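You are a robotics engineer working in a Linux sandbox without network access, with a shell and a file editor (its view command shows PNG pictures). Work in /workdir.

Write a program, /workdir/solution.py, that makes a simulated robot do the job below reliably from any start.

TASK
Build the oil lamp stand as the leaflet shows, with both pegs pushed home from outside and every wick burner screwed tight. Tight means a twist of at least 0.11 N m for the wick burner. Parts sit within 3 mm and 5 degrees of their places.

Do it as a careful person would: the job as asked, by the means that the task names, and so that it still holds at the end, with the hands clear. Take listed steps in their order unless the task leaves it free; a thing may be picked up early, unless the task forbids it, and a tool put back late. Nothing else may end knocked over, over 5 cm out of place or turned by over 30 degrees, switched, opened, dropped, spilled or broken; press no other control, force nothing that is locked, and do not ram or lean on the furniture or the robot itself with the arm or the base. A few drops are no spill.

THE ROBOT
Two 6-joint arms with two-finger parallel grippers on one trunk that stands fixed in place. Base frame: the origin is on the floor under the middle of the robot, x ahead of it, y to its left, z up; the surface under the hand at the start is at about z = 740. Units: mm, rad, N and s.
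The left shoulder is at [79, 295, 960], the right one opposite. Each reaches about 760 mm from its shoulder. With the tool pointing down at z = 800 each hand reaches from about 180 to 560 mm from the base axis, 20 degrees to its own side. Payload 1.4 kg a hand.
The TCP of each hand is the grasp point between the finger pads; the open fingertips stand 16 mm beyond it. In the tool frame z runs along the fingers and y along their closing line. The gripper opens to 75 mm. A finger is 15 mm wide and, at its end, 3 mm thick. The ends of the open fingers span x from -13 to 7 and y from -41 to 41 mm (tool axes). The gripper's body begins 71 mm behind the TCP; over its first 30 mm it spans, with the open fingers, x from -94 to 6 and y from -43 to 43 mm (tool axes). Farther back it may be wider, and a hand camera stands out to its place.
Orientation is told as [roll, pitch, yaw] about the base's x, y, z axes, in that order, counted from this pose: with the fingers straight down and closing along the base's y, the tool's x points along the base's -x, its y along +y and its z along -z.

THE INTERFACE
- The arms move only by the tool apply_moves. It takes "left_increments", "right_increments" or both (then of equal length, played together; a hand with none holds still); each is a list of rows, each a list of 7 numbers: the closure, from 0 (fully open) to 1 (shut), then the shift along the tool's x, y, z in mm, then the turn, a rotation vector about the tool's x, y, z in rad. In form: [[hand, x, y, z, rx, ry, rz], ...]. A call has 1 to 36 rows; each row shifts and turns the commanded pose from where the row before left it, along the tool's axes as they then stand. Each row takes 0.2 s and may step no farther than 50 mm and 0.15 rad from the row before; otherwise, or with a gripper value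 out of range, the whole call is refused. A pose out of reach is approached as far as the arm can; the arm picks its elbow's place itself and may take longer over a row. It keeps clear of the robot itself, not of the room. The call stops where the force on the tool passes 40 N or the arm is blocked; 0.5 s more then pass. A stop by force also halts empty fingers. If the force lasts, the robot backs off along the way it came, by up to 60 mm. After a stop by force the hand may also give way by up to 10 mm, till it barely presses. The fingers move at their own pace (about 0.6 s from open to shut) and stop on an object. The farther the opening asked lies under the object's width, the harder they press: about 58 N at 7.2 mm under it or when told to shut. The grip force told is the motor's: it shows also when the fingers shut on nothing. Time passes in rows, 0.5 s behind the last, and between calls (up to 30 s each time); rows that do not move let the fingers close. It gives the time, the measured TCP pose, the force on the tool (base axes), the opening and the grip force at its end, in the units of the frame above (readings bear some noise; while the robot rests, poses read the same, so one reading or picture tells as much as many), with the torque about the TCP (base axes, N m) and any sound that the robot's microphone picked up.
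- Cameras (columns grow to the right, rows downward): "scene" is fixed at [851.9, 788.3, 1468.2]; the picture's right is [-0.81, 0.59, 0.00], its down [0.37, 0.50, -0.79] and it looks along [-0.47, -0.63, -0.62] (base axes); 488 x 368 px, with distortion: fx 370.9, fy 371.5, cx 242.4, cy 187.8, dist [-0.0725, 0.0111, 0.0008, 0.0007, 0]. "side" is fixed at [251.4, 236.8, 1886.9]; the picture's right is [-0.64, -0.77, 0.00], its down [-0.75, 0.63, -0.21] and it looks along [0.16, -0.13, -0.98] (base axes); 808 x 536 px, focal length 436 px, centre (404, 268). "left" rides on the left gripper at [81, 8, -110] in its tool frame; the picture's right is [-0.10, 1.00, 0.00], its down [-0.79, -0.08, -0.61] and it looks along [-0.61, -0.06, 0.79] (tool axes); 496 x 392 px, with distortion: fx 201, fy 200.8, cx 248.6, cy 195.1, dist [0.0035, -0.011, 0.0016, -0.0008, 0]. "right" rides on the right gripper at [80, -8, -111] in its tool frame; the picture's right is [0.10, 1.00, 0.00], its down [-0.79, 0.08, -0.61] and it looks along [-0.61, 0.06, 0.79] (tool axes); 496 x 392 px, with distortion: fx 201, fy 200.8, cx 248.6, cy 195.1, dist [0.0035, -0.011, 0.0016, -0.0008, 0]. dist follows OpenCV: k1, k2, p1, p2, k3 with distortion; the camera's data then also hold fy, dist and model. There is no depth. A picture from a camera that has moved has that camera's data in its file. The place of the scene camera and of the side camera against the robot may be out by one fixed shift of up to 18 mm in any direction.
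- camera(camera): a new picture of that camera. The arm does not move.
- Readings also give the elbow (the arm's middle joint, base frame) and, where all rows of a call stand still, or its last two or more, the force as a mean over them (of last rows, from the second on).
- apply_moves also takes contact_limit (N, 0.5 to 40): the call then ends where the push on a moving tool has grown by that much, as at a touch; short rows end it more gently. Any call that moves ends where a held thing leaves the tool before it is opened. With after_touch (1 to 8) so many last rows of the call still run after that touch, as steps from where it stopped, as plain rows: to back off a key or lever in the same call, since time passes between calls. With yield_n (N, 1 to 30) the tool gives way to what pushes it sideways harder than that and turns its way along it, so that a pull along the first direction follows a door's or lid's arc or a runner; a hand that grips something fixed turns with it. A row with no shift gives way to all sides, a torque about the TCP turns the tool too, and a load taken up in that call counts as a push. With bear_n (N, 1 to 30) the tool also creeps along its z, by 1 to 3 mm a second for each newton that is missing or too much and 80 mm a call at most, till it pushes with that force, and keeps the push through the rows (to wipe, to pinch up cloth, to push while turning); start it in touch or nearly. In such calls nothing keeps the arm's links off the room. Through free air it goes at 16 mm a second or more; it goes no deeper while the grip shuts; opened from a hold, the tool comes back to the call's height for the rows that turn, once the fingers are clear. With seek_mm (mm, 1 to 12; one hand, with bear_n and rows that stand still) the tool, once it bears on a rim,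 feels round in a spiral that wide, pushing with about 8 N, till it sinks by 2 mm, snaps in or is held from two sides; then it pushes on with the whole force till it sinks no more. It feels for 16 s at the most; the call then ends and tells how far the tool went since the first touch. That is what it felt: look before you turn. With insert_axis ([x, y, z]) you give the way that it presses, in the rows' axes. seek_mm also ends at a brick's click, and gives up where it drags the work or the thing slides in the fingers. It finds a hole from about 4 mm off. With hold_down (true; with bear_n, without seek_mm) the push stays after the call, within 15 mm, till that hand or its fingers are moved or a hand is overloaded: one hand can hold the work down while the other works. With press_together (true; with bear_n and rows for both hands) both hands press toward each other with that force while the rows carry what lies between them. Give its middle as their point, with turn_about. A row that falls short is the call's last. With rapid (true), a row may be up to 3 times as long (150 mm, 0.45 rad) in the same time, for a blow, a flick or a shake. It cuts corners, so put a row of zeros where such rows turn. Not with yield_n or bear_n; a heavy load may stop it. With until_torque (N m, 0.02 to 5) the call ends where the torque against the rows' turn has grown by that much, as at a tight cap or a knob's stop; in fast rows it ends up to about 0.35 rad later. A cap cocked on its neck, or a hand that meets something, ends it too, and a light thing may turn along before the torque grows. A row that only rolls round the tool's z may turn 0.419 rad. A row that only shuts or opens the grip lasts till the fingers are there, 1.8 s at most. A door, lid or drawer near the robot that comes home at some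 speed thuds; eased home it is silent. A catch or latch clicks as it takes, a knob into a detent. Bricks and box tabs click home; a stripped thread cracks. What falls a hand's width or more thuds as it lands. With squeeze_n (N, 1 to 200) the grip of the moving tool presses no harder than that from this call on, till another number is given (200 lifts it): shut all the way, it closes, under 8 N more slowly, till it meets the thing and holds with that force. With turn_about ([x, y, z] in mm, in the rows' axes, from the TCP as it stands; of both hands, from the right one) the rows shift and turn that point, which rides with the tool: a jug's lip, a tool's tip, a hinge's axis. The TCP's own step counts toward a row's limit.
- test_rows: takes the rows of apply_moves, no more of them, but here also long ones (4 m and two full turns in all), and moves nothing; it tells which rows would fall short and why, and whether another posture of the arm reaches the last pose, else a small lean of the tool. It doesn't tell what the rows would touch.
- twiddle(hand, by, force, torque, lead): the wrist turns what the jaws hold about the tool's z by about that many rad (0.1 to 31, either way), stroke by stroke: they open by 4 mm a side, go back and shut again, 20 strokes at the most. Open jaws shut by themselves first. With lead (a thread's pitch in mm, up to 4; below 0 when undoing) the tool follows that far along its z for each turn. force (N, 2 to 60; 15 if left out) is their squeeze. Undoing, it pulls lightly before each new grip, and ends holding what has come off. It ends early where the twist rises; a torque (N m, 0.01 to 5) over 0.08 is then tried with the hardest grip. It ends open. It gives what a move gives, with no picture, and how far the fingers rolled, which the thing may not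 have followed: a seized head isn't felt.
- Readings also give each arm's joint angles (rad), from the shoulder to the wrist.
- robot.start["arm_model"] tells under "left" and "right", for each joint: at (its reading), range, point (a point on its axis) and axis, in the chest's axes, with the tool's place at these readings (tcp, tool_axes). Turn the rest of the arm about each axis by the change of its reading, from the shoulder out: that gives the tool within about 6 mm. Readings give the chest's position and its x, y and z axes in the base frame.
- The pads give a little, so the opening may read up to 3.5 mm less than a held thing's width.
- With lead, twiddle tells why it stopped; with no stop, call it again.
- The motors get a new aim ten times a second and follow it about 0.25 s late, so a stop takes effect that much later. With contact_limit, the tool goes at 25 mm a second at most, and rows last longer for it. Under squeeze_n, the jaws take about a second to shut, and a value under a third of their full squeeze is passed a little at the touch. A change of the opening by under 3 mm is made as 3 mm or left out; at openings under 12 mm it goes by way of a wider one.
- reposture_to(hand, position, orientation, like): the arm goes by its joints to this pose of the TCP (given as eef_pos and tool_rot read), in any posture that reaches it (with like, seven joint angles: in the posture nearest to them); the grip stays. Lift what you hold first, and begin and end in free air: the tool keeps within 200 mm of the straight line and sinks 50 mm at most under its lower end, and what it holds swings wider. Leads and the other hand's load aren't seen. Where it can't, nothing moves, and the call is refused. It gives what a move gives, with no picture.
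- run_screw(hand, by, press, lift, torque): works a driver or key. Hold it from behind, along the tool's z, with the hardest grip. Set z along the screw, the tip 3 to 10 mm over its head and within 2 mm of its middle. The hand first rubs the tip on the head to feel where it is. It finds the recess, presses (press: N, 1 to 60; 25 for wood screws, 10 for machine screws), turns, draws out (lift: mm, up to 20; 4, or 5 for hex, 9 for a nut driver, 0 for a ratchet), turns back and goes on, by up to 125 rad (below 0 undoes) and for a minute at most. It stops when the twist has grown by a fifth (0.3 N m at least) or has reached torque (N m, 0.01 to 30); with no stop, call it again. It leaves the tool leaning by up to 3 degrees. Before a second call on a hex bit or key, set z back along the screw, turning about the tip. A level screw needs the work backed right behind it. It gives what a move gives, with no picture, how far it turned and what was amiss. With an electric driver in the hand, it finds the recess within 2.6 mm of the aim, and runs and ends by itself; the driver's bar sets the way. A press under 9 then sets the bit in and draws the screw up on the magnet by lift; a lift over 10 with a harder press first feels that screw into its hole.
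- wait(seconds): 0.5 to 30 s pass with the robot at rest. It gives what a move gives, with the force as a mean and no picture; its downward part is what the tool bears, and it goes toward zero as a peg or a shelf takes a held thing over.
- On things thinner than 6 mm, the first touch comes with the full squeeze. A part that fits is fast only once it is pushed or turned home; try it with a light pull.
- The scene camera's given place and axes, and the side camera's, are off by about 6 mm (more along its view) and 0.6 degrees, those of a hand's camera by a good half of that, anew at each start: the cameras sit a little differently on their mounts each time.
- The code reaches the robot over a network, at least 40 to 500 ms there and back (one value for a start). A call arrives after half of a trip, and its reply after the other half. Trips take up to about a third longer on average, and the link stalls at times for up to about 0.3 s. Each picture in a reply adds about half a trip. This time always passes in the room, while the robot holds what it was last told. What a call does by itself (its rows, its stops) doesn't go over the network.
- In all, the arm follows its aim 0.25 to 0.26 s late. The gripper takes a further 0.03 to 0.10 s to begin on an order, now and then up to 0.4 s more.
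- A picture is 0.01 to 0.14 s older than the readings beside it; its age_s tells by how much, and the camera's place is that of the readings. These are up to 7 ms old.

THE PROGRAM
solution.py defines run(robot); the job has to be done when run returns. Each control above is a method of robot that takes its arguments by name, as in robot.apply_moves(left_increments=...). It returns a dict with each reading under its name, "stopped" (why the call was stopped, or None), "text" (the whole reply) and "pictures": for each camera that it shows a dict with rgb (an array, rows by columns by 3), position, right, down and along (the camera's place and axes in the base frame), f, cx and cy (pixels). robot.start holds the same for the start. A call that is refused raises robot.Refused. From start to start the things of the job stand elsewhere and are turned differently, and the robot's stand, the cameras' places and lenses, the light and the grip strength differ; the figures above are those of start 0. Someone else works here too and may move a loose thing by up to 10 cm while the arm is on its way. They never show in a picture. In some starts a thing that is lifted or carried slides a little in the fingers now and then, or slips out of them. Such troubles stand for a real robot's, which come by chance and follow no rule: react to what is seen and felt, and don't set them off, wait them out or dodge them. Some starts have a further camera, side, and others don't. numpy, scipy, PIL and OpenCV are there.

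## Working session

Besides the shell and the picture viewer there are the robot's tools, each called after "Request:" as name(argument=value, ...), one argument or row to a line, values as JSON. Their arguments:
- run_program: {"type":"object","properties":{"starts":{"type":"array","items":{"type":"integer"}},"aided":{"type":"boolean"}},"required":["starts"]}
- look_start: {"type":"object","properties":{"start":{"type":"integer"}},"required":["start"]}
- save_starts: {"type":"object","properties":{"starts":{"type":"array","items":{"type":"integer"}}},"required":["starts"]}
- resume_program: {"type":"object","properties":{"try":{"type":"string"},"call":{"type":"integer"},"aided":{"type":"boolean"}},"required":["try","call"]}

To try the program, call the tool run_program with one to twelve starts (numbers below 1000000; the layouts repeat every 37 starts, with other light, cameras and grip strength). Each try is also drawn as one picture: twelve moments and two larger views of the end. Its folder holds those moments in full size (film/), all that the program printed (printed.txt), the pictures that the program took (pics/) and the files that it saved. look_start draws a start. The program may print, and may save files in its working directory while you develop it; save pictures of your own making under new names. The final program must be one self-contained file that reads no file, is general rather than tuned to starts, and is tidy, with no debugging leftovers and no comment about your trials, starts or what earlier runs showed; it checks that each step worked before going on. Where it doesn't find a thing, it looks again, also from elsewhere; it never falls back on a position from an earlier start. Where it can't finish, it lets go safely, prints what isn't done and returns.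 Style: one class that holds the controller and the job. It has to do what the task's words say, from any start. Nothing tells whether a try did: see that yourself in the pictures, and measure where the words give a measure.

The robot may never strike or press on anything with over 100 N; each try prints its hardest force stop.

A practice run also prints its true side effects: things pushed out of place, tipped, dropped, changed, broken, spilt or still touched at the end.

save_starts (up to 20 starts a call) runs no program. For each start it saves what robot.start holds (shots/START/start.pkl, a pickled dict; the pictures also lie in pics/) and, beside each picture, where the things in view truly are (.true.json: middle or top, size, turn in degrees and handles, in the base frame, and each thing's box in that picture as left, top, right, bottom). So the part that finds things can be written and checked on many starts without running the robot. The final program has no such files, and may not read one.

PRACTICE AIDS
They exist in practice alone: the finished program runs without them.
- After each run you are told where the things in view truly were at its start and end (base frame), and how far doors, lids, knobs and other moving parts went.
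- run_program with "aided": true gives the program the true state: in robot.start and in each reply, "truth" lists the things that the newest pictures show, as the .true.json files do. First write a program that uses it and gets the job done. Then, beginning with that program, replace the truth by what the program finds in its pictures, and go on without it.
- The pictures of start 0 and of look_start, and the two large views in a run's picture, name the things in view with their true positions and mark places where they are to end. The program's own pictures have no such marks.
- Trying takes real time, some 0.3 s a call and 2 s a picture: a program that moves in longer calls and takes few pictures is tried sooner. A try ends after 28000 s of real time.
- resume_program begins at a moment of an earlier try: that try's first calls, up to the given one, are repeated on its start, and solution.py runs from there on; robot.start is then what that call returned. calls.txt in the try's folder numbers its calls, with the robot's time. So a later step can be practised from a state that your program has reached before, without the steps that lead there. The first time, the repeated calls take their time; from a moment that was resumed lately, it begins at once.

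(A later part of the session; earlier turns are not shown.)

View /workdir/v/a.png

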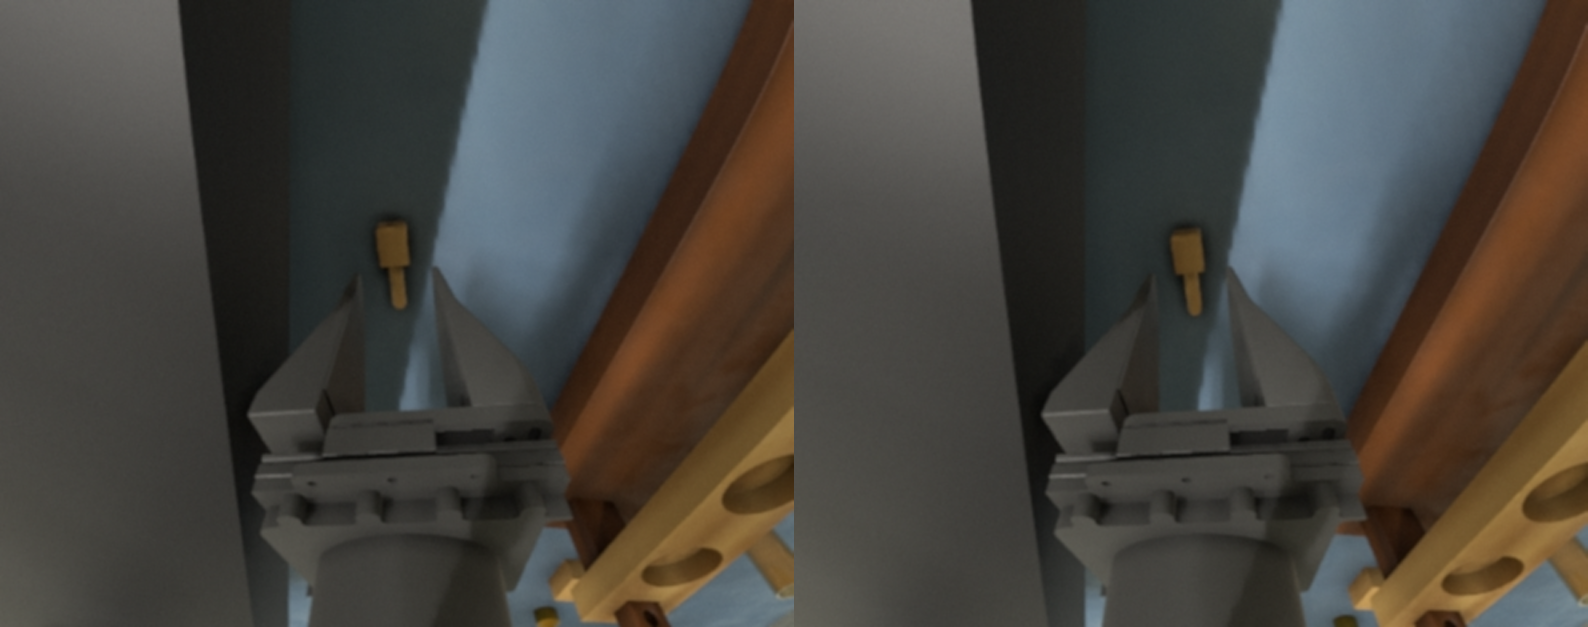

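```bash
cd /workdir && ls -la . src dev && wc -l src/*.py dev/*.py
```

```text
.:
total 64
drwxr-xr-x 10 agent agent 4096 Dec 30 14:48 .
drwxr-xr-x 22 root  root  4096 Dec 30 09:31 ..
drwxr-xr-x  2 agent agent 4096 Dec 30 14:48 __pycache__
-rwxr-xr-x  1 agent agent   55 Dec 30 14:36 build.sh
drwxr-xr-x  3 agent agent 4096 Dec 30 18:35 dev
-rw-r--r--  1 agent agent  723 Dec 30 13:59 kin0.py
-rw-r--r--  1 agent agent  735 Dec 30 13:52 mont.py
drwxr-xr-x  2 agent agent 4096 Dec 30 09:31 pics
drwxr-xr-x 15 agent agent 4096 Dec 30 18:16 runs
drwxr-xr-x 39 agent agent 4096 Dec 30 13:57 shots
-rw-r--r--  1 agent agent 2998 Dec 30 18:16 solution.py
drwxr-xr-x  2 agent agent 4096 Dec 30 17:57 src
-rw-r--r--  1 agent agent  639 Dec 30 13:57 st.py
drwxr-xr-x  3 agent agent 4096 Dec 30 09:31 start0
drwxr-xr-x  2 agent agent 4096 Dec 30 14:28 v

dev:
total 98544
drwxr-xr-x  3 agent agent      4096 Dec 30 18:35 .
drwxr-xr-x 10 agent agent      4096 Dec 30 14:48 ..
drwxr-xr-x  2 agent agent      4096 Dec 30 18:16 __pycache__
-rw-r--r--  1 agent agent      3102 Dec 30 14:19 ba.py
-rw-r--r--  1 agent agent      2780 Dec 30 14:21 cal.py
-rw-r--r--  1 agent agent      1765 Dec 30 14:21 cal2.py
-rw-r--r--  1 agent agent 100739416 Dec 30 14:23 col.pkl
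-rw-r--r--  1 agent agent      2291 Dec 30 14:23 col.py
-rw-r--r--  1 agent agent      1260 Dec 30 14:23 col2.py
-rw-r--r--  1 agent agent      4262 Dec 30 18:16 dbg.py
-rw-r--r--  1 agent agent       990 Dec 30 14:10 fit1.py
-rw-r--r--  1 agent agent     58793 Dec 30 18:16 job.py
-rw-r--r--  1 agent agent      2366 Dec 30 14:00 kin.py
-rw-r--r--  1 agent agent       646 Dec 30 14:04 kp.py
-rw-r--r--  1 agent agent       589 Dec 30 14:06 pics.py
-rw-r--r--  1 agent agent       450 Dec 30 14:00 show.py
-rw-r--r--  1 agent agent      1115 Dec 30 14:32 t.py
-rw-r--r--  1 agent agent      1819 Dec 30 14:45 t1.py
-rw-r--r--  1 agent agent      3148 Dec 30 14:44 t2.py
-rw-r--r--  1 agent agent      1214 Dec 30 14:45 t3.py
-rw-r--r--  1 agent agent       883 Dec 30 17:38 t4.py
-rw-r--r--  1 agent agent      1335 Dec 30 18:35 t5.py
-rw-r--r--  1 agent agent      1533 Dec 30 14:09 tri.py
-rw-r--r--  1 agent agent     10813 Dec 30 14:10 vis0.py
-rw-r--r--  1 agent agent      2268 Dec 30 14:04 x.py

src:
total 76
drwxr-xr-x  2 agent agent  4096 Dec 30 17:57 .
drwxr-xr-x 10 agent agent  4096 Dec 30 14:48 ..
-rw-r--r--  1 agent agent 17387 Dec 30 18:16 a_geo.py
-rw-r--r--  1 agent agent 10586 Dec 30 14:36 b_see.py
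-rw-r--r--  1 agent agent 10376 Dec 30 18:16 c_est.py
-rw-r--r--  1 agent agent 11515 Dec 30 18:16 d_mov.py
-rw-r--r--  1 agent agent  8929 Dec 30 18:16 e_grip.py
   392 src/a_geo.py
   204 src/b_see.py
   207 src/c_est.py
   216 src/d_mov.py
   161 src/e_grip.py
    59 dev/ba.py
    43 dev/cal.py
    24 dev/cal2.py
    37 dev/col.py
    17 dev/col2.py
    77 dev/dbg.py
    19 dev/fit1.py
  1180 dev/job.py
    52 dev/kin.py
    11 dev/kp.py
    13 dev/pics.py
     8 dev/show.py
    16 dev/t.py
    23 dev/t1.py
    44 dev/t2.py
    21 dev/t3.py
    12 dev/t4.py
    21 dev/t5.py
    22 dev/tri.py
   179 dev/vis0.py
    42 dev/x.py
  3100 total
```

```bash
cd /workdir && cat src/a_geo.py
```

```text
"""Builds the oil lamp stand of the leaflet with two arms and their hand cameras.

Edge models of the parts are fitted to every picture. One Kalman filter holds the
poses of all parts and the errors of both arms, so that a held part can be brought
over its seat by sight. Units are mm, rad, N and s; poses are 4 x 4 matrices.
"""
import itertools
from types import SimpleNamespace as Record

import cv2
import numpy as np
from scipy import ndimage
from scipy.sparse import csgraph
from scipy.spatial.transform import Rotation

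X, Y, Z = np.eye(3)
TABLE = 740.0
CLOTH = 2.3  # what is seen of the table lies this far above what carries the parts


# ---------------------------------------------------------------- rigid motion

def unit(vector):
    return vector / np.maximum(np.linalg.norm(vector, axis=-1, keepdims=True), 1e-9)


def skew(vector):
    return np.tensordot(vector, np.cross(np.eye(3)[:, None], np.eye(3)), 1).swapaxes(-1, -2)


def pose(rotation=np.eye(3), place=(0, 0, 0)):
    place = np.asarray(place, float)
    result = np.zeros(np.broadcast_shapes(rotation.shape[:-2], place.shape[:-1]) + (4, 4))
    result[..., :3, :3], result[..., :3, 3], result[..., 3, 3] = rotation, place, 1
    return result


def shift(place):
    return pose(place=place)


def spin(vector):
    vector = np.asarray(vector, float)
    angle = np.linalg.norm(vector, axis=-1)[..., None, None]
    cross = skew(unit(vector))
    return pose(np.eye(3) + np.sin(angle) * cross + (1 - np.cos(angle)) * cross @ cross)


def inverse(frame):
    back = frame[..., :3, :3].swapaxes(-1, -2)
    return pose(back, -(back @ frame[..., :3, 3:])[..., 0])


def apply(frame, points):
    return points @ frame[..., :3, :3].swapaxes(-1, -2) + frame[..., None, :3, 3]


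def nudged(frame, step):
    """The frame shifted by step[:3] and turned about its own origin by step[3:]."""
    return pose(spin(step[..., 3:])[..., :3, :3] @ frame[..., :3, :3],
                frame[..., :3, 3] + step[..., :3])


def difference(frame, origin):
    """The step that takes origin to frame."""
    turn = Rotation.from_matrix(frame[:3, :3] @ origin[:3, :3].T).as_rotvec()
    return np.r_[frame[:3, 3] - origin[:3, 3], turn]


def between(start, end):
    """Poses on the straight way from one pose to another, without the first."""
    step = difference(end, start)
    count = int(np.linalg.norm(step * [1, 1, 1, 200, 200, 200]) / 8) + 2
    return nudged(start, np.linspace(0, 1, count)[1:, None] * step)


def lever(offset):
    """Maps a step of one frame to the step of a frame that rides on it at this offset."""
    result = np.eye(6)
    result[:3, 3:] = -skew(offset)
    return result


def twice(rotation):
    return np.kron(np.eye(2), rotation)


def spread(along, about):
    """A covariance from the standard deviations of a shift and of a turn."""
    return np.diag(np.r_[np.broadcast_to(along, 3), np.broadcast_to(about, 3)] ** 2.0)


def ramp(value, low, high):
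    return np.clip((value - low) / (high - low), 0, 1)


# ---------------------------------------------------------------- the arms

DOWN = spin(np.pi * Y)
SQUARE = np.array([0, 0, 0.5, 0.5, 0.5, 0]) * np.pi  # posture in which the next two are given
PIVOTS = np.array([[0, 0, -41], [20, 0, 0], [20, 0, 264], [265, 0, 324], [265, 0, 250],
                   [265, 0, 214.7]])
TOOL = shift([221, 0, 83.7]) @ DOWN
LOWEST = np.array([-2.583, -1.536, 0.035, -1.536, 0.035, -2.059])
HIGHEST = np.array([3.019, 2.059, 3.054, 1.536, 3.107, 2.059])
STIFFNESS = np.array([80, 80, 80, 10, 10, 10]) * 1e3  # N mm for one radian
STICTION = np.array([6, 20, 18, 14, 10, 11]) * 1e-3  # lag that friction leaves in each joint
SWEEP = np.array([450, 450, 400, 250, 200, 130])  # about how far the hand goes for one radian
OPENING = 75.0


def shoulder(side):
    return np.array([60.0, 300.0 * side, 960.0])


def joint_axes(side):
    return np.array([-side * Z, Y, Y, Y, side * X, side * Z])


def links(side, joints):
    """How each of the six links is displaced from the square posture."""
    turns = shift(PIVOTS) @ spin((joints - SQUARE)[..., None] * joint_axes(side)) @ shift(-PIVOTS)
    frames = [shift(shoulder(side))]
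    for index in range(6):
        frames.append(frames[-1] @ turns[..., index, :, :])
    return np.stack(frames[1:], -3)


def forward(side, joints):
    return links(side, joints)[..., 5, :, :] @ TOOL


def jacobian(side, joints):
    frames = links(side, joints)
    axes = (frames[..., :3, :3] @ joint_axes(side)[..., None])[..., 0]
    reach = (frames[..., 5:, :, :] @ TOOL)[..., :3, 3] - apply(frames, PIVOTS[:, None])[..., 0, :]
    return np.concatenate([np.cross(axes, reach), axes], -1).swapaxes(-1, -2)


def backward(side, tool):
    """Joint angles for tool poses; NaN where the arm is too short."""
    wrist = apply(tool, np.array([[-44, 0, -166.3]]))[..., 0, :] - shoulder(side)
    swing = np.arctan2(wrist[..., 1], wrist[..., 0])
    hand = spin(-swing[..., None] * Z) @ tool @ DOWN
    pitch = np.arctan2(hand[..., 0, 2], hand[..., 2, 2])
    out = np.hypot(wrist[..., 0], wrist[..., 1]) - 20 + 74 * np.sin(pitch)
    up = wrist[..., 2] + 74 * np.cos(pitch)
    upper, fore = 264.0, np.hypot(245, 60)
    cosine = (out ** 2 + up ** 2 - upper ** 2 - fore ** 2) / (2 * upper * fore)
    bend = np.arccos(np.where(np.abs(cosine) < 1, cosine, np.nan))
    lift = np.arctan2(out, up) - np.arctan2(fore * np.sin(bend), upper + fore * np.cos(bend))
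    elbow = bend + np.arctan2(60, 245)
    return np.stack([-side * swing, lift, elbow, pitch - lift - elbow + np.pi,
                     np.pi / 2 - side * np.arcsin(np.clip(hand[..., 1, 2], -1, 1)),
                     side * np.arctan2(hand[..., 1, 0], hand[..., 1, 1])], -1)


def sag(side, joints):
    """The lever of the hand's weight about each joint, in units of half a metre."""
    turns = jacobian(side, joints)
    offset = (forward(side, joints)[..., :3, :3] @ [-44, 0, -100])[..., None, :]
    return (turns[..., 2, :] + np.cross(turns[..., 3:, :].swapaxes(-1, -2), offset)[..., 2]) / 500


def aimed(place, heading, tilt):
    """A tool pose that closes level, faces the heading and leans forward by the tilt."""
    heading, tilt = np.asarray(heading, float), np.asarray(tilt, float)
    return shift(place) @ spin(heading[..., None] * Z) @ spin(-tilt[..., None] * Y) @ DOWN


def rows_between(tools):
    """The shifts and turns, in the tool's axes, from each of these poses to the next."""
    steps = inverse(tools[:-1]) @ tools[1:]
    return np.column_stack([steps[:, :3, 3], Rotation.from_matrix(steps[:, :3, :3]).as_rotvec()])


# ---------------------------------------------------------------- shapes

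OUTLINE, RIM, CREASE, SHEET = range(4)


def edge_rows(points, along, first, second, sort):
    """Samples of an edge: place, direction, the normals of its two faces, and its sort."""
    return np.column_stack([*(np.broadcast_to(part, points.shape)
                              for part in (points, along, first, second)),
                            np.full(len(points), sort)])


def line(start, end, first, second, sort=OUTLINE):
    start, end = np.asarray(start, float), np.asarray(end, float)
    length = np.linalg.norm(end - start)
    points = start + np.linspace(1, length - 1, max(2, int(length / 2)))[:, None] * unit(end - start)
    return Record(edges=edge_rows(points, unit(end - start), first, second, sort))


def ring(centre, radius, normal, sort=OUTLINE, arc=(0, 2 * np.pi), slope=0.0):
    count = int(max(16, radius * (arc[1] - arc[0]) / 2))
    first = X if abs(normal[2]) > 0.5 else Z
    angles = np.linspace(*arc, count, endpoint=False)[:, None]
    out = np.cos(angles) * first + np.sin(angles) * np.cross(normal, first)
    return Record(edges=edge_rows(centre + radius * out, np.cross(normal, out),
                                  unit(normal + slope * out), out * np.sign(radius), sort))


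def block(length, width, low, high, foot=True):
    half, centre = np.array([length, width, high - low]) / 2, (low + high) / 2 * Z
    edges = []
    for along, first, second in ((X, Y, Z), (Y, X, Z), (Z, X, Y)):
        for one, two in itertools.product((first, -first), (second, -second)):
            middle = centre + half * (one + two)
            if foot or two[2] >= 0:
                edges.append(line(middle - half * along, middle + half * along, one, two).edges)
    return Record(edges=np.concatenate(edges), solid=np.r_[centre, half, 0])


def drum(radius, low, high, foot=True, slope=0.0):
    rings = [ring(high * Z, radius, Z, slope=slope)] + [ring(low * Z, radius, -Z)] * foot
    return Record(edges=np.concatenate([each.edges for each in rings]), wall=(radius, low, high),
                  solid=np.r_[(low + high) / 2 * Z, radius, radius, (high - low) / 2, 1])


def slot(centre, length, width):
    half = np.array([length, width, 0]) / 2
    sides = [line(centre + half * (out - along), centre + half * (out + along), Z, out, RIM)
             for out, along in ((X, Y), (-X, Y), (Y, X), (-Y, X))]
    return Record(edges=np.concatenate([each.edges for each in sides]))


def crescent():
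    arcs = [ring(161.5 * Z, 22, Y, SHEET, (0.9, 5.4)), ring(169 * Z, -16.5, Y, SHEET, (-1.9, 1.9))]
    return Record(edges=np.concatenate([each.edges for each in arcs]),
                  solid=np.r_[158 * Z, 22, 2, 19, 0])


def shape(colour, *pieces):
    edges = np.concatenate([piece.edges for piece in pieces])
    cells = np.floor(edges[:, :3] / 6)
    return Record(colour=colour, edges=edges,
                  walls=[piece.wall for piece in pieces if hasattr(piece, "wall")],
                  solids=np.array([piece.solid for piece in pieces if hasattr(piece, "solid")]),
                  skin=edges[np.unique(cells, axis=0, return_index=True)[1], :3])


POST_AT = 178.0
LAMPS_AT = {-125.0: "green", -48.0: "yellow", 48.0: "yellow", 125.0: "green"}
LAMP = drum(22, 0, 41), drum(9, 41, 52, foot=False)
SHAPES = {
    "base": shape("walnut", block(420, 100, 0, 30),
                  *(slot(x * X + 30 * Z, 24.8, 36.6) for x in (-POST_AT, POST_AT))),
    "rail": shape("beech", block(404, 56, 0, 18), ring(18 * Z, 7.2, Z, RIM),
                  *(slot(x * X + 18 * Z, 20.8, 22.8) for x in (-POST_AT, POST_AT)),
                  *(ring(x * X + 18 * Z, 22.8, Z, RIM) for x in LAMPS_AT)),
    "post": shape("walnut", block(24, 36, 0, 70), block(20, 22, 70, 112, foot=False),
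                  *(ring(10 * out + 98 * Z, 4.2, out, RIM) for out in (X, -X))),
    "peg": shape("beech", drum(4, 0, 30), block(16, 16, 30, 52)),
    "green": shape("green", *LAMP),
    "yellow": shape("yellow", *LAMP),
    "burner": shape("yellow", drum(15, 0, 13.6, slope=0.3), drum(3.2, 20, 35, foot=False)),
    "chimney": shape("glass", drum(19, 0, 62)),
    "finial": shape("walnut", drum(7, 0, 128), crescent()),
}

PINCH = np.array([-1, 0, 8])  # the point of the tool that takes hold


def grips(*families):
    """Tool poses in a part's frame, from rows of heading, width, place and cost."""
    tilts = np.radians(np.arange(-180, 180, 10))
    return [Record(frame=spin(np.radians(heading) * Z) @ aimed(place, 0, tilt) @ shift(-PINCH),
                   width=width, cost=cost)
            for heading, width, place, cost in families for tilt in tilts]


def turns(count):
    return spin(np.arange(count)[:, None] * 2 * np.pi / count * Z)


GRIPS = {
    "rail": grips(*((heading, 56, [-x, 0, 11], heading / 90 + (145 - x) / 50)
                    for heading in (0, 180) for x in (145, 120, 95))),
    "post": grips((0, 36, 48 * Z, 0), (90, 24, 48 * Z, 0), (0, 22, 85 * Z, 0.6), (90, 20, 85 * Z, 0.6)),
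    "peg": grips(*((0, 16, [x, 0, z], abs(x) / 5 + abs(z - 42) / 10)
                   for x in (-3.5, -1.5, 1.5, 3.5) for z in (42, 47))),
    "green": grips((0, 44, 22 * Z, 0), (0, 44, 31 * Z, 0.4)),
    "burner": grips((0, 30, 10 * Z, 0), (0, 30, 12.5 * Z, 0.5)),
    "chimney": grips((0, 38, 34 * Z, 0), (0, 38, 48 * Z, 0.4)),
    "finial": grips(*((heading, 14, z * Z, abs(z - 80) / 60)
                      for heading in range(0, 180, 15) for z in (60, 85, 110))),
}
GRIPS["yellow"] = GRIPS["green"]
SYMMETRIES = {kind: turns({"post": 2, "finial": 2, "peg": 4, "rail": 2, "base": 2}.get(kind, 24))
              for kind in SHAPES}

# One finger in the tool frame, with y counted from its gripping face.
FINGER = np.array([[-75, 0, -60], [-34.9, 1, -20.6], [-19.2, 0, -2.2], [-7.9, -0.4, 9.2],
                   [6, -0.4, 10.3], [6, 2.1, 9.8], [6, 6.4, -15.2], [5.8, 15.6, -36.3],
                   [7, 22.9, -57.7], [7.3, 22.6, -68.1], [-4, 19, -82], [-50, 19, -85]])


def on_fingers(points, gap):
    return [(points + gap / 2 * Y) * [1, side, 1] for side in (1, -1)]


def finger_shape(gap):
    edges = []
    for side, corners in zip((1, -1), on_fingers(FINGER, gap)):
        for index, out in ((1, -Y), (2, -Y), (4, Z), (5, Y), (6, Y), (7, Y), (8, Y)):
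            edges.append(line(corners[index], corners[index + 1], X, out * [1, side, 1], SHEET))
    return shape("black", *edges)


def finger_skin():
    """Points on the surface of one finger, as centres and radii."""
    heights, far, thick = np.array([[14.5, 6, -3, -11, -20, -30, -41, -54, -66],
                                    [-9, -13, -20, -27, -34, -42, -53, -70, -88],
                                    [3, 3.5, 4.5, 6, 9, 13, 17, 22, 23]])
    points = [(6 + (back - 6) * share, out * (wide * (1 - share) + 2.5 * share), z, 0)
              for z, back, wide in zip(heights, far, thick)
              for share in np.linspace(0, 1, 2 + int(-back / 14)) for out in (0, 1)]
    return np.array(points)


FINGER_SKIN = finger_skin()
# Balls that enclose the hand (tool frame) and the links (square posture): centre and radius.
HAND_BALLS = np.array([*itertools.product((-82, -56, -32, -6), (-29, -10, 10, 29), [-85], [16]),
                       *itertools.product([-44], [0], (-115, -145, -175), [37]),
                       *itertools.product((5, 30, 55), [0], [-138], [13]), (98, 0, -133, 27)])
LINK_BALLS = {1: np.array([[20, 0, 90, 50], [20, 0, 180, 50], [20, 0, 264, 55]]),
              2: np.array([[75, 0, 324, 45], [140, 0, 324, 42], [205, 0, 324, 42]]),
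              3: np.array([[265, 0, 324, 45], [265, 0, 270, 42], [335, 0, 250, 48]])}
TRUNK = [(shape("black", block(326, 800, 795, 860)), np.eye(4))]


def solids_of(bodies):
    """The boxes and cylinders of (shape, pose) pairs, ready for ray and distance tests."""
    rows = [(frame, solid) for form, frame in bodies for solid in form.solids]
    frames = np.array([frame for frame, _ in rows]).reshape(-1, 4, 4)
    sizes = np.array([solid for _, solid in rows]).reshape(-1, 7)
    return Record(into=shift(-sizes[:, :3]) @ inverse(frames), half=sizes[:, None, 3:6],
                  round=sizes[:, 6] > 0)


def distance(points, solids):
    """Signed distance of each point from the nearest solid."""
    nearest = np.full(len(points), 1e3)
    for into, half, is_round in zip(solids.into, solids.half[:, 0], solids.round):
        x, y, z = np.abs(into[:3, :3] @ points.T + into[:3, 3:])
        x, y = (np.hypot(x, y) - half[0], -1e3) if is_round else (x - half[0], y - half[1])
        z = z - half[2]
        outside = np.sqrt(np.maximum(x, 0) ** 2 + np.maximum(y, 0) ** 2 + np.maximum(z, 0) ** 2)
        nearest = np.minimum(nearest, outside + np.minimum(np.maximum(np.maximum(x, y), z), 0))
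    return nearest


def hidden(points, eye, solids):
    """Which points have a solid between them and the eye."""
    start = apply(solids.into, points)
    way = apply(solids.into, eye[None]) - start + 1e-9
    half = solids.half - 0.4
    one, two = (-half - start) / way, (half - start) / way
    enter, leave = np.minimum(one, two).max(-1), np.maximum(one, two).min(-1)
    flat = (way[..., :2] ** 2).sum(-1)
    middle = -(start[..., :2] * way[..., :2]).sum(-1) / flat
    chord = np.sqrt(np.maximum(
        middle ** 2 - ((start[..., :2] ** 2).sum(-1) - half[..., 0] ** 2) / flat, 0))
    chord[~solids.round] = np.inf
    enter, leave = np.maximum(enter, middle - chord), np.minimum(leave, middle + chord)
    return ((leave > np.maximum(enter, 0)) & (enter < 1)).any(0)


def visible_edges(form, eye):
    """Rows of place, direction, outward normal and sort for an eye in the shape's frame."""
    rows = form.edges
    sight = unit(eye - rows[:, :3])
    first, second = (sight * rows[:, 6:9]).sum(1), (sight * rows[:, 9:12]).sum(1)
    sort = rows[:, 12].copy()
    out = rows[:, 9:12] * np.where(sort == RIM, -1, 1)[:, None]
    out += rows[:, 6:9] * (sort == OUTLINE)[:, None]
    keep = np.where(sort == RIM, first > 0.15, (np.maximum(first, second) > 0.02) | (sort == SHEET))
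    crease = (sort == OUTLINE) & (first > 0) & (second > 0)
    keep &= ~(crease & (np.minimum(first, second) < 0.12))
    sort[crease], sort[sort == SHEET] = CREASE, OUTLINE
    result = [np.column_stack([rows[:, :6], out, sort])[keep]]
    for (radius, low, high), side in itertools.product(form.walls, (1, -1)):
        if np.hypot(*eye[:2]) > 1.2 * radius:
            angle = np.arctan2(eye[1], eye[0]) + side * np.arccos(radius / np.hypot(*eye[:2]))
            out = np.cos(angle) * X + np.sin(angle) * Y
            points = radius * out + np.arange(low + 1, high - 0.5, 2)[:, None] * Z
            result.append(np.column_stack([points, np.tile(np.r_[Z, out, OUTLINE], (len(points), 1))]))
    return np.concatenate(result)
```

```bash
cd /workdir && cat src/b_see.py
```

```text
# ---------------------------------------------------------------- pictures

# Hue range in degrees and least saturation of each material, counted from the table's colour.
COLOURS = {"walnut": (41, 72, 0.3), "beech": (26, 40, 0.42), "yellow": (5, 27, 0.5),
           "green": (-78, -25, 0.25), "glass": (22, 48, 0.14)}


def camera_pose(picture):
    axes = np.column_stack([picture[key] for key in ("right", "down", "along")])
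    return pose(Rotation.from_matrix(axes).as_matrix(), picture["position"])


def view_of(picture, frame):
    image = cv2.GaussianBlur(picture["rgb"].astype(np.float32), (0, 0), 0.6)
    logs = np.log(image + 10)
    return Record(frame=frame, image=image, size=np.array(image.shape[1::-1]), maps={},
                  focal=np.array([picture["f"], picture.get("fy", picture["f"])]),
                  centre=np.array([picture["cx"], picture["cy"]]),
                  lens=np.array(picture.get("dist", np.zeros(5)), float),
                  chroma=logs[..., ::2] - logs[..., 1:2],
                  covered=np.zeros(image.shape[:2], np.uint8))


def depth(view, points):
    return (points - view.frame[:3, 3]) @ view.frame[:3, 2]


def project(view, points):
    local = (points - view.frame[:3, 3]) @ view.frame[:3, :3]
    flat = local[..., :2] / np.maximum(local[..., 2:], 1e-3)
    flat /= np.maximum(np.abs(flat).max(-1, keepdims=True) / 8, 1)
    x, y = np.clip(flat[..., 0], -1.4, 1.4), np.clip(flat[..., 1], -1.1, 1.1)
    k1, k2, p1, p2, k3 = view.lens
    square = x * x + y * y
    flat *= (1 + square * (k1 + square * (k2 + square * k3)))[..., None]
    flat += np.stack([2 * p1 * x * y + p2 * (square + 2 * x * x),
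                      2 * p2 * x * y + p1 * (square + 2 * y * y)], -1)
    return flat * view.focal + view.centre


def on_level(view, pixels, height):
    """Where the rays of these pixels meet a level plane."""
    matrix = np.diag([*view.focal, 1.0])
    matrix[:2, 2] = view.centre
    flat = cv2.undistortPoints(np.reshape(pixels, (-1, 1, 2)).astype(float), matrix, view.lens)[:, 0]
    rays = np.column_stack([flat, np.ones(len(flat))]) @ view.frame[:3, :3].T
    return view.frame[:3, 3] + rays * (height - view.frame[2, 3]) / np.minimum(rays[:, 2:], -1e-3)


def read(image, pixels):
    grid = np.asarray(pixels, np.float32).reshape(len(pixels), -1, 2)
    values = cv2.remap(image, grid, None, cv2.INTER_LINEAR, borderMode=cv2.BORDER_REPLICATE)
    return values.reshape(pixels.shape[:-1] + image.shape[2:])


def in_sight(view, points):
    pixels = project(view, points)
    inside = (depth(view, points) > 30) & ((pixels > 4) & (pixels < view.size - 5)).all(-1)
    columns, rows = np.clip(np.rint(pixels), 0, view.size - 1).astype(int).T
    return inside & (view.covered[rows, columns] == 0)


def fill(mask, pixels):
    cv2.fillPoly(mask, [np.rint(pixels * 8).astype(np.int32)], 1, shift=3)


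def widened(mask, pixels):
    return cv2.dilate(mask, cv2.getStructuringElement(cv2.MORPH_ELLIPSE, (2 * pixels + 1,) * 2))


def likeness(view, colour):
    """For each pixel, how well it matches a material, from 0 to 1."""
    if colour not in view.maps:
        red, blue = (view.chroma - view.table).transpose(2, 0, 1)
        if colour == "black":
            match = ramp(view.image.mean(2), 100, 50) * ramp(np.hypot(red - 0.17, blue + 0.19), 0.22, 0.12)
        else:
            low, high, least = COLOURS[colour]
            hue = np.degrees(np.arctan2(red, -blue))
            match = (ramp(hue, low - 4, low + 2) * ramp(hue, high + 4, high - 2)
                     * ramp(np.hypot(red, blue), 0.7 * least, 1.3 * least))
        view.maps[colour] = match.astype(np.float32)
    return view.maps[colour]


def edge_tensor(view, blur):
    if blur not in view.maps:
        image = cv2.GaussianBlur(view.image, (0, 0), blur)
        across, down = (cv2.Sobel(image, -1, *order) * (blur + 1) / 8 for order in ((1, 0), (0, 1)))
        view.maps[blur] = np.dstack([(across ** 2).sum(2), (across * down).sum(2), (down ** 2).sum(2)])
    return view.maps[blur]


def edge_samples(view, form, frame, blockers, spacing=2.5):
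    """Evenly spaced points on the edges that a shape at this pose shows to the camera."""
    eye = view.frame[:3, 3]
    rows = visible_edges(form, apply(inverse(frame), eye[None])[0])
    points = apply(frame, rows[:, :3])
    sunk = points[:, 2] < TABLE + CLOTH
    points[sunk, 2] = TABLE + CLOTH
    pixels = project(view, points)
    along, out = (project(view, points + 0.2 * rows[:, at:at + 3] @ frame[:3, :3].T) - pixels
                  for at in (3, 6))
    normals = unit(along) @ [[0, 1], [-1, 0]]
    normals *= np.where((out * normals).sum(1) < 0, -1, 1)[:, None]
    steps = np.cumsum(np.minimum(np.linalg.norm(along, axis=1) * 10 / spacing, 1))
    spaced = np.diff(np.floor(steps), prepend=0) > 0
    keep = np.flatnonzero(spaced & in_sight(view, points))
    if form.colour != "glass":
        spaced[keep] = ~hidden(points[keep], eye, solids_of([(form, frame)]))
        keep = keep[spaced[keep]]
    keep = keep[~hidden(points[keep], eye, blockers)]
    points = points[keep]
    slopes = np.stack([(project(view, points + 0.1 * axis) - pixels[keep]) * 10 for axis in (X, Y, Z)], -1)
    return Record(count=len(keep), share=len(keep) / max(spaced.sum(), 1), pixels=pixels[keep],
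                  normals=normals[keep], sort=rows[keep, 9], weight=np.where(sunk[keep], 0.4, 1.0),
                  motion=np.concatenate([slopes, np.cross((points - frame[:3, 3])[:, None], slopes)], -1))


def search(view, form, frame, covariance, blockers, random):
    """The step, within this uncertainty, that best lays a shape over the picture."""
    values, vectors = np.linalg.eigh(covariance)
    root, step = vectors * np.sqrt(np.maximum(values, 0)), np.zeros(6)
    samples = edge_samples(view, form, frame, blockers)
    if samples.count < 8:
        return step
    pick = np.unique(np.linspace(0, samples.count - 1, 90).astype(int))
    motion, normals, sort = samples.motion[pick] @ root, samples.normals[pick], samples.sort[pick]
    values, vectors = np.linalg.eigh(np.einsum("nia,nib->ab", motion, motion) / len(pick))
    sizes = np.sqrt(np.maximum(values, 1e-9))
    if sizes.max() < 1:
        return step
    motion, colour = (motion @ vectors).reshape(-1, 6), likeness(view, form.colour)
    squares = np.column_stack([normals[:, 0] ** 2, 2 * normals.prod(1), normals[:, 1] ** 2])
    pool = random.normal(size=(int(np.clip(25 * np.maximum(sizes, 1).prod(), 150, 1500)), 6))
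    pool *= np.minimum(sizes, 1.3)
    pool[0], grain = 0, max(sizes.max() / 3, 1.0)
    while True:
        pixels = samples.pixels[pick] + (pool @ motion.T).reshape(len(pool), -1, 2)
        probe = np.clip(grain, 2, 5) * normals
        contrast = (read(colour, pixels - probe) - read(colour, pixels + probe)) * (sort == OUTLINE)
        tensor = read(edge_tensor(view, 1.0 if grain < 2 else 2.0), pixels)
        strength = np.sqrt(np.maximum((tensor * squares).sum(2), 0))
        score = (0.7 * contrast + strength / (strength + 12)).mean(1) - 0.006 * (pool ** 2).sum(1)
        best = pool[np.argsort(-score)[:12]]
        if grain < 0.8:
            return root @ vectors @ best[0]
        noise = random.normal(size=(240, 6)) * np.minimum(grain / sizes, 0.6 * np.minimum(sizes, 1))
        pool, grain = np.concatenate([best, np.tile(best, (20, 1)) + noise]), grain / 1.8


def find_edges(view, samples, colour, reach):
    """For each sample, the offset of the best edge along its normal, and that edge's weight."""
    offsets = np.arange(-reach - 2, reach + 3)
    normals = samples.normals[:, None]
    pixels = samples.pixels[:, None] + offsets[:, None] * normals
    profile = sum(read(view.image, pixels + k * normals @ [[0, 1], [-1, 0]]) for k in (-1, 0, 1)) / 3
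    change = profile[:, 2:] - profile[:, :-2]
    size = np.linalg.norm(change, axis=2)
    middle = size[:, 1:-1]
    match = read(likeness(view, colour), pixels)
    sort = samples.sort[:, None]
    favour = np.where(sort == OUTLINE, np.clip(0.6 + match[:, :-4] - match[:, 4:], 0.2, 1.3),
                      np.where((sort == RIM) & (change.sum(2)[:, 1:-1] > 0), 0.1, 1))
    score = ((middle >= size[:, :-2]) & (middle > size[:, 2:]) & (middle > 5)) * favour
    score *= middle / (middle + 15) * np.exp(-(offsets[2:-2] / reach) ** 2)
    rows, best = np.arange(samples.count), score.argmax(1)
    before, peak, after = (size[rows, best + k] for k in range(3))
    offset = offsets[2 + best] + 0.5 * (before - after) / np.minimum(before - 2 * peak + after, -1e-6)
    weight = peak / (peak + 15) * np.minimum(favour[rows, best] * 1.7, 1)
    return np.where(score[rows, best] > 0, offset, reach), weight * (score[rows, best] > 0)


def fit(view, form, frame, covariance, blockers, random):
    """Fits a shape near a pose. Gives the step found, in information form, and its support."""
    step = search(view, form, frame, covariance, blockers, random)
    for reach in (3, 2):
        samples = edge_samples(view, form, nudged(frame, step), blockers)
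        if samples.count < 8:
            return None
        offsets, weights = find_edges(view, samples, form.colour, reach)
        slopes = np.einsum("ni,nia->na", samples.normals, samples.motion)
        wanted = offsets + slopes @ step
        swell = (samples.sort == OUTLINE) * 1.0 - (samples.sort == RIM)  # blur may fatten a shape
        misses = offsets
        for scale in (reach / 2,) * 3 + (reach / 3,) * 3:
            trust = 1.5 * weights * samples.weight / (1 + (misses / scale) ** 2) ** 2
            trust /= 1 + samples.count / 200
            fat = swell * trust / (swell ** 2 @ trust + 12)
            weighted = slopes.T * trust - np.outer(slopes.T @ fat, swell * trust)
            information, pull = weighted @ slopes, weighted @ wanted
            step = covariance @ np.linalg.solve(np.eye(6) + information @ covariance, pull)
            misses = wanted - slopes @ step
            misses -= swell * (fat @ misses)
    hits = ramp(np.abs(misses), 1.3, 0.7) * ramp(weights, 0.15, 0.45)
    counts = np.where(samples.sort == CREASE, 0.3, 1.0) * samples.weight
    inside = read(likeness(view, form.colour), (samples.pixels - 2 * samples.normals)[:, None])[:, 0]
    outline = samples.sort == OUTLINE
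    return Record(step=step, information=information, pull=pull, count=samples.count,
                  share=samples.share, support=hits @ counts / counts.sum(),
                  colour=inside[outline].mean() if outline.any() else 0.5,
                  error=np.sqrt(hits @ misses ** 2 / max(hits.sum(), 1)))
```

```bash
cd /workdir && cat src/c_est.py
```

```text
# ---------------------------------------------------------------- controller and job

PLAY = np.array([1.2, 1.2, 1.5, 2.5, 2.5, 3.0]) * 1e-3  # joint error that no calibration explains
MODEL_ERROR = spread(0.12, 0.0012)
STANDOFF = 45.0
SQUEEZE = {"post": 40, "rail": 45, "peg": 45, "green": 25, "yellow": 25, "burner": 30, "chimney": 12,
           "finial": 35}


class Setback(Exception):
    """A step did not go as planned."""


class LampStand:
    """The controller of both arms, and the job."""

    def __init__(self, robot):
        self.robot, self.reading = robot, robot.start
        self.random = np.random.default_rng(0)
        self.covariance, self.nodes, self.things = np.zeros((0, 0)), [], []
        self.clutter = None
        self.arms = [self.new_arm("left", 1), self.new_arm("right", -1)]

    # ------------------------------------------------------------ estimation

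    def new_node(self, covariance, **fields):
        """Adds six unknowns to the filter: a frame on a parent, or one value for each joint."""
        count = len(self.covariance)
        self.covariance = np.pad(self.covariance, (0, 6))
        self.covariance[count:, count:] = covariance
        self.nodes.append(Record(at=slice(count, count + 6), **fields))
        return self.nodes[-1]

    def new_arm(self, name, side):
        read_pose = self.read_pose(name)
        arm = Record(name=name, side=side, joints=backward(side, read_pose), closure=0.0, load=None,
                     mount=inverse(read_pose) @ camera_pose(self.reading["pictures"][name]),
                     table=np.float32([-0.15, 0.09]), lead=np.array([-STICTION, STICTION]))
        arm.aim = arm.joints.copy()
        arm.offset, arm.give, arm.play = (
            self.new_node(np.diag(size ** 2), value=np.zeros(6))
            for size in (np.array([12, 12, 12, 40, 40, 40]) * 1e-3,
                         np.array([0, 10, 8, 35, 20, 0]) * 1e-3, PLAY))
        arm.foot = self.new_node(spread(5, 0.002), parent=None, frame=shift(shoulder(side)))
        arm.tool = self.new_node(spread(2, 0.015), parent=arm, frame=np.eye(4))
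        arm.camera = self.new_node(spread([2, 1.5, 3.5], 0.005), parent=arm.tool, frame=arm.mount)
        arm.image = self.new_node(spread(0, 0), parent=None, frame=np.eye(4))  # of what it holds
        return arm

    def true_joints(self, arm, joints):
        return joints + arm.offset.value + arm.play.value + arm.give.value * sag(arm.side, joints)

    def locate(self, node):
        """The pose of a node in the room, and how it depends on the filter's unknowns."""
        if node is None:
            return np.eye(4), np.zeros((6, len(self.covariance)))
        is_arm = hasattr(node, "joints")
        parent, slopes = self.locate(node.foot if is_arm else node.parent)
        if is_arm:
            joints = self.true_joints(node, node.joints)
            frame = parent @ shift(-shoulder(node.side)) @ forward(node.side, joints)
            turns = jacobian(node.side, joints)
            own = [(node.offset, turns), (node.play, turns),
                   (node.give, turns * sag(node.side, joints))]
        else:
            frame, own = parent @ node.frame, [(node, np.eye(6))]
        slopes = lever(frame[:3, 3] - parent[:3, 3]) @ slopes
        for unknown, effect in own:
            slopes[:, unknown.at] += twice(parent[:3, :3]) @ effect
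        return frame, slopes

    def where(self, node):
        return self.locate(node)[0]

    def relative(self, node, other):
        """The pose of a node, and how its place against another node depends on the unknowns."""
        (frame, slopes), (origin, others) = self.locate(node), self.locate(other)
        return frame, slopes - lever(frame[:3, 3] - origin[:3, 3]) @ others

    def update(self, slopes, information, pull):
        """One Kalman step, with a measurement in information form."""
        cross = self.covariance @ slopes.T
        gain = cross @ np.linalg.inv(np.eye(6) + information @ (slopes @ cross + MODEL_ERROR))
        self.covariance -= gain @ information @ cross.T
        self.covariance = (self.covariance + self.covariance.T) / 2
        steps = gain @ pull
        for node in self.nodes:
            if hasattr(node, "value"):
                node.value = node.value + steps[node.at]
            else:
                node.frame = nudged(node.frame, steps[node.at])

    def loosen(self, node, covariance):
        """Makes a node less certain, by a covariance in the room's axes."""
        axes = twice(self.where(node.parent)[:3, :3])
        self.covariance[node.at, node.at] += axes.T @ covariance @ axes

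    def attach(self, node, parent):
        """Lets a node ride on another from now on, where it now is."""
        frame, slopes = self.relative(node, parent)
        origin = self.where(parent)
        change = np.eye(len(self.covariance))
        change[node.at] = twice(origin[:3, :3].T) @ slopes
        self.covariance = change @ self.covariance @ change.T
        node.parent, node.frame = parent, inverse(origin) @ frame

    def assume(self, node, parent, frame, covariance):
        """Forgets where a node was and puts it at a frame on a parent."""
        self.covariance[node.at], self.covariance[:, node.at] = 0, 0
        node.parent, node.frame = parent, frame
        self.loosen(node, covariance)

    def note_joints(self, arm, joints):
        """Takes over new joint readings; the play changes as the joints travel."""
        travel = np.abs(joints - arm.joints)
        kept = np.exp(-travel / 0.4 - travel.sum() / 1.5)
        arm.joints, arm.play.value = joints, arm.play.value * kept
        self.covariance[arm.play.at] *= kept[:, None]
        self.covariance[:, arm.play.at] *= kept
        self.covariance[arm.play.at, arm.play.at] += np.diag((1 - kept ** 2) * PLAY ** 2)

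    def new_thing(self, kind, frame, covariance):
        thing = self.new_node(covariance, kind=kind, shape=SHAPES[kind], parent=None, frame=frame,
                              hits=0, misses=0, seen=None)
        self.things.append(thing)
        return thing

    # ------------------------------------------------------------ seeing

    def gap(self, arm):
        return float(self.reading[arm.name + "_finger_gap"])

    def snap(self, arm, picture=None):
        """A picture of a hand camera, with the hand's own fingers masked out."""
        picture = picture or self.robot.camera(camera=arm.name)["pictures"][arm.name]
        self.note_joints(arm, backward(arm.side, camera_pose(picture) @ inverse(arm.mount)))
        view = view_of(picture, self.where(arm.camera))
        view.arm, tool, gap = arm, self.where(arm.tool), self.gap(arm)
        slider = np.array([[7, 23, -68.5], [7, -35, -68.5], [7, -35, -90], [7, 23, -90]]) + gap / 2 * Y
        housing = np.array([[-5, -44, -72], [-5, 44, -72], [-5, 50, -130], [-5, -50, -130]])
        for corners in (*on_fingers(FINGER, gap), slider * [1, arm.side, 1], housing):
            fill(view.covered, project(view, apply(tool, corners)))
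        other = self.other(arm)
        for *centre, radius in np.column_stack(self.balls(other, other.joints, self.gap(other))):
            away = depth(view, np.array(centre))
            if away > 40:
                cv2.circle(view.covered, np.rint(project(view, np.array(centre))).astype(int).tolist(),
                           int((radius + 6) * view.focal[0] / away), 1, -1)
        view.covered = widened(view.covered, 3)
        self.note_table(view)
        return view

    def note_table(self, view):
        """Finds the blue of the table, which all other colours are counted from."""
        grid = np.mgrid[220:760:10, -480:480:10, TABLE:TABLE + 1].reshape(3, -1).T
        values = read(view.chroma, project(view, grid)[:, None])[:, 0]
        values = values[in_sight(view, grid) & (values[:, 1] - values[:, 0] > 0.14)]
        if len(values) > 150:
            view.arm.table = np.median(values, 0)
        view.table = view.arm.table

    def calibrate_camera(self, view):
        """Finds where the camera sits on the hand, from the outline of the fingers."""
        frame, slopes = self.relative(view.arm.tool, view.arm.camera)
        bare = Record(**{**vars(view), "covered": np.zeros_like(view.covered)})
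        found = fit(bare, finger_shape(self.gap(view.arm)), frame,
                    slopes @ self.covariance @ slopes.T + MODEL_ERROR, solids_of([]), self.random)
        if found and found.support > 0.6:
            self.update(slopes, found.information / 4, found.pull / 4)
            view.frame = self.where(view.arm.camera)
        return found

    def blockers(self, but):
        return solids_of([(thing.shape, self.where(thing)) for thing in self.things
                          if thing is not but and thing.kind != "chimney"])

    def measure(self, view, thing, doubt=None):
        """Fits one thing to a view and, if it is there, lets the filter learn from it."""
        frame, slopes = self.relative(view.arm.image if thing is view.arm.load else thing, view.arm.camera)
        covariance = slopes @ self.covariance @ slopes.T + MODEL_ERROR
        if doubt is not None:
            covariance = covariance + doubt
        found = fit(view, thing.shape, frame, covariance, self.blockers(thing), self.random)
        if found:
            found.surprise = found.step @ np.linalg.solve(covariance, found.step)
            found.good = (found.support > 0.5 and found.colour > 0.3 and found.surprise < 25
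                          and found.count * found.support > 14)
            if found.good:
                if doubt is not None:
                    self.loosen(thing, doubt)
                self.update(slopes, found.information, found.pull)
                view.frame = self.where(view.arm.camera)
        return found

    def track(self, view):
        """Measures all things in a view, the largest first."""
        sizes = [in_sight(view, points).sum() / np.linalg.norm(points - view.frame[:3, 3], axis=1).mean()
                 for points in (apply(self.where(thing), thing.shape.skin) for thing in self.things)]
        for index in np.argsort(sizes)[::-1]:
            thing = self.things[index]
            thing.seen = self.measure(view, thing) if sizes[index] > 0.01 else None

    def look(self, arm):
        view = self.snap(arm)
        self.track(view)
        return view
```

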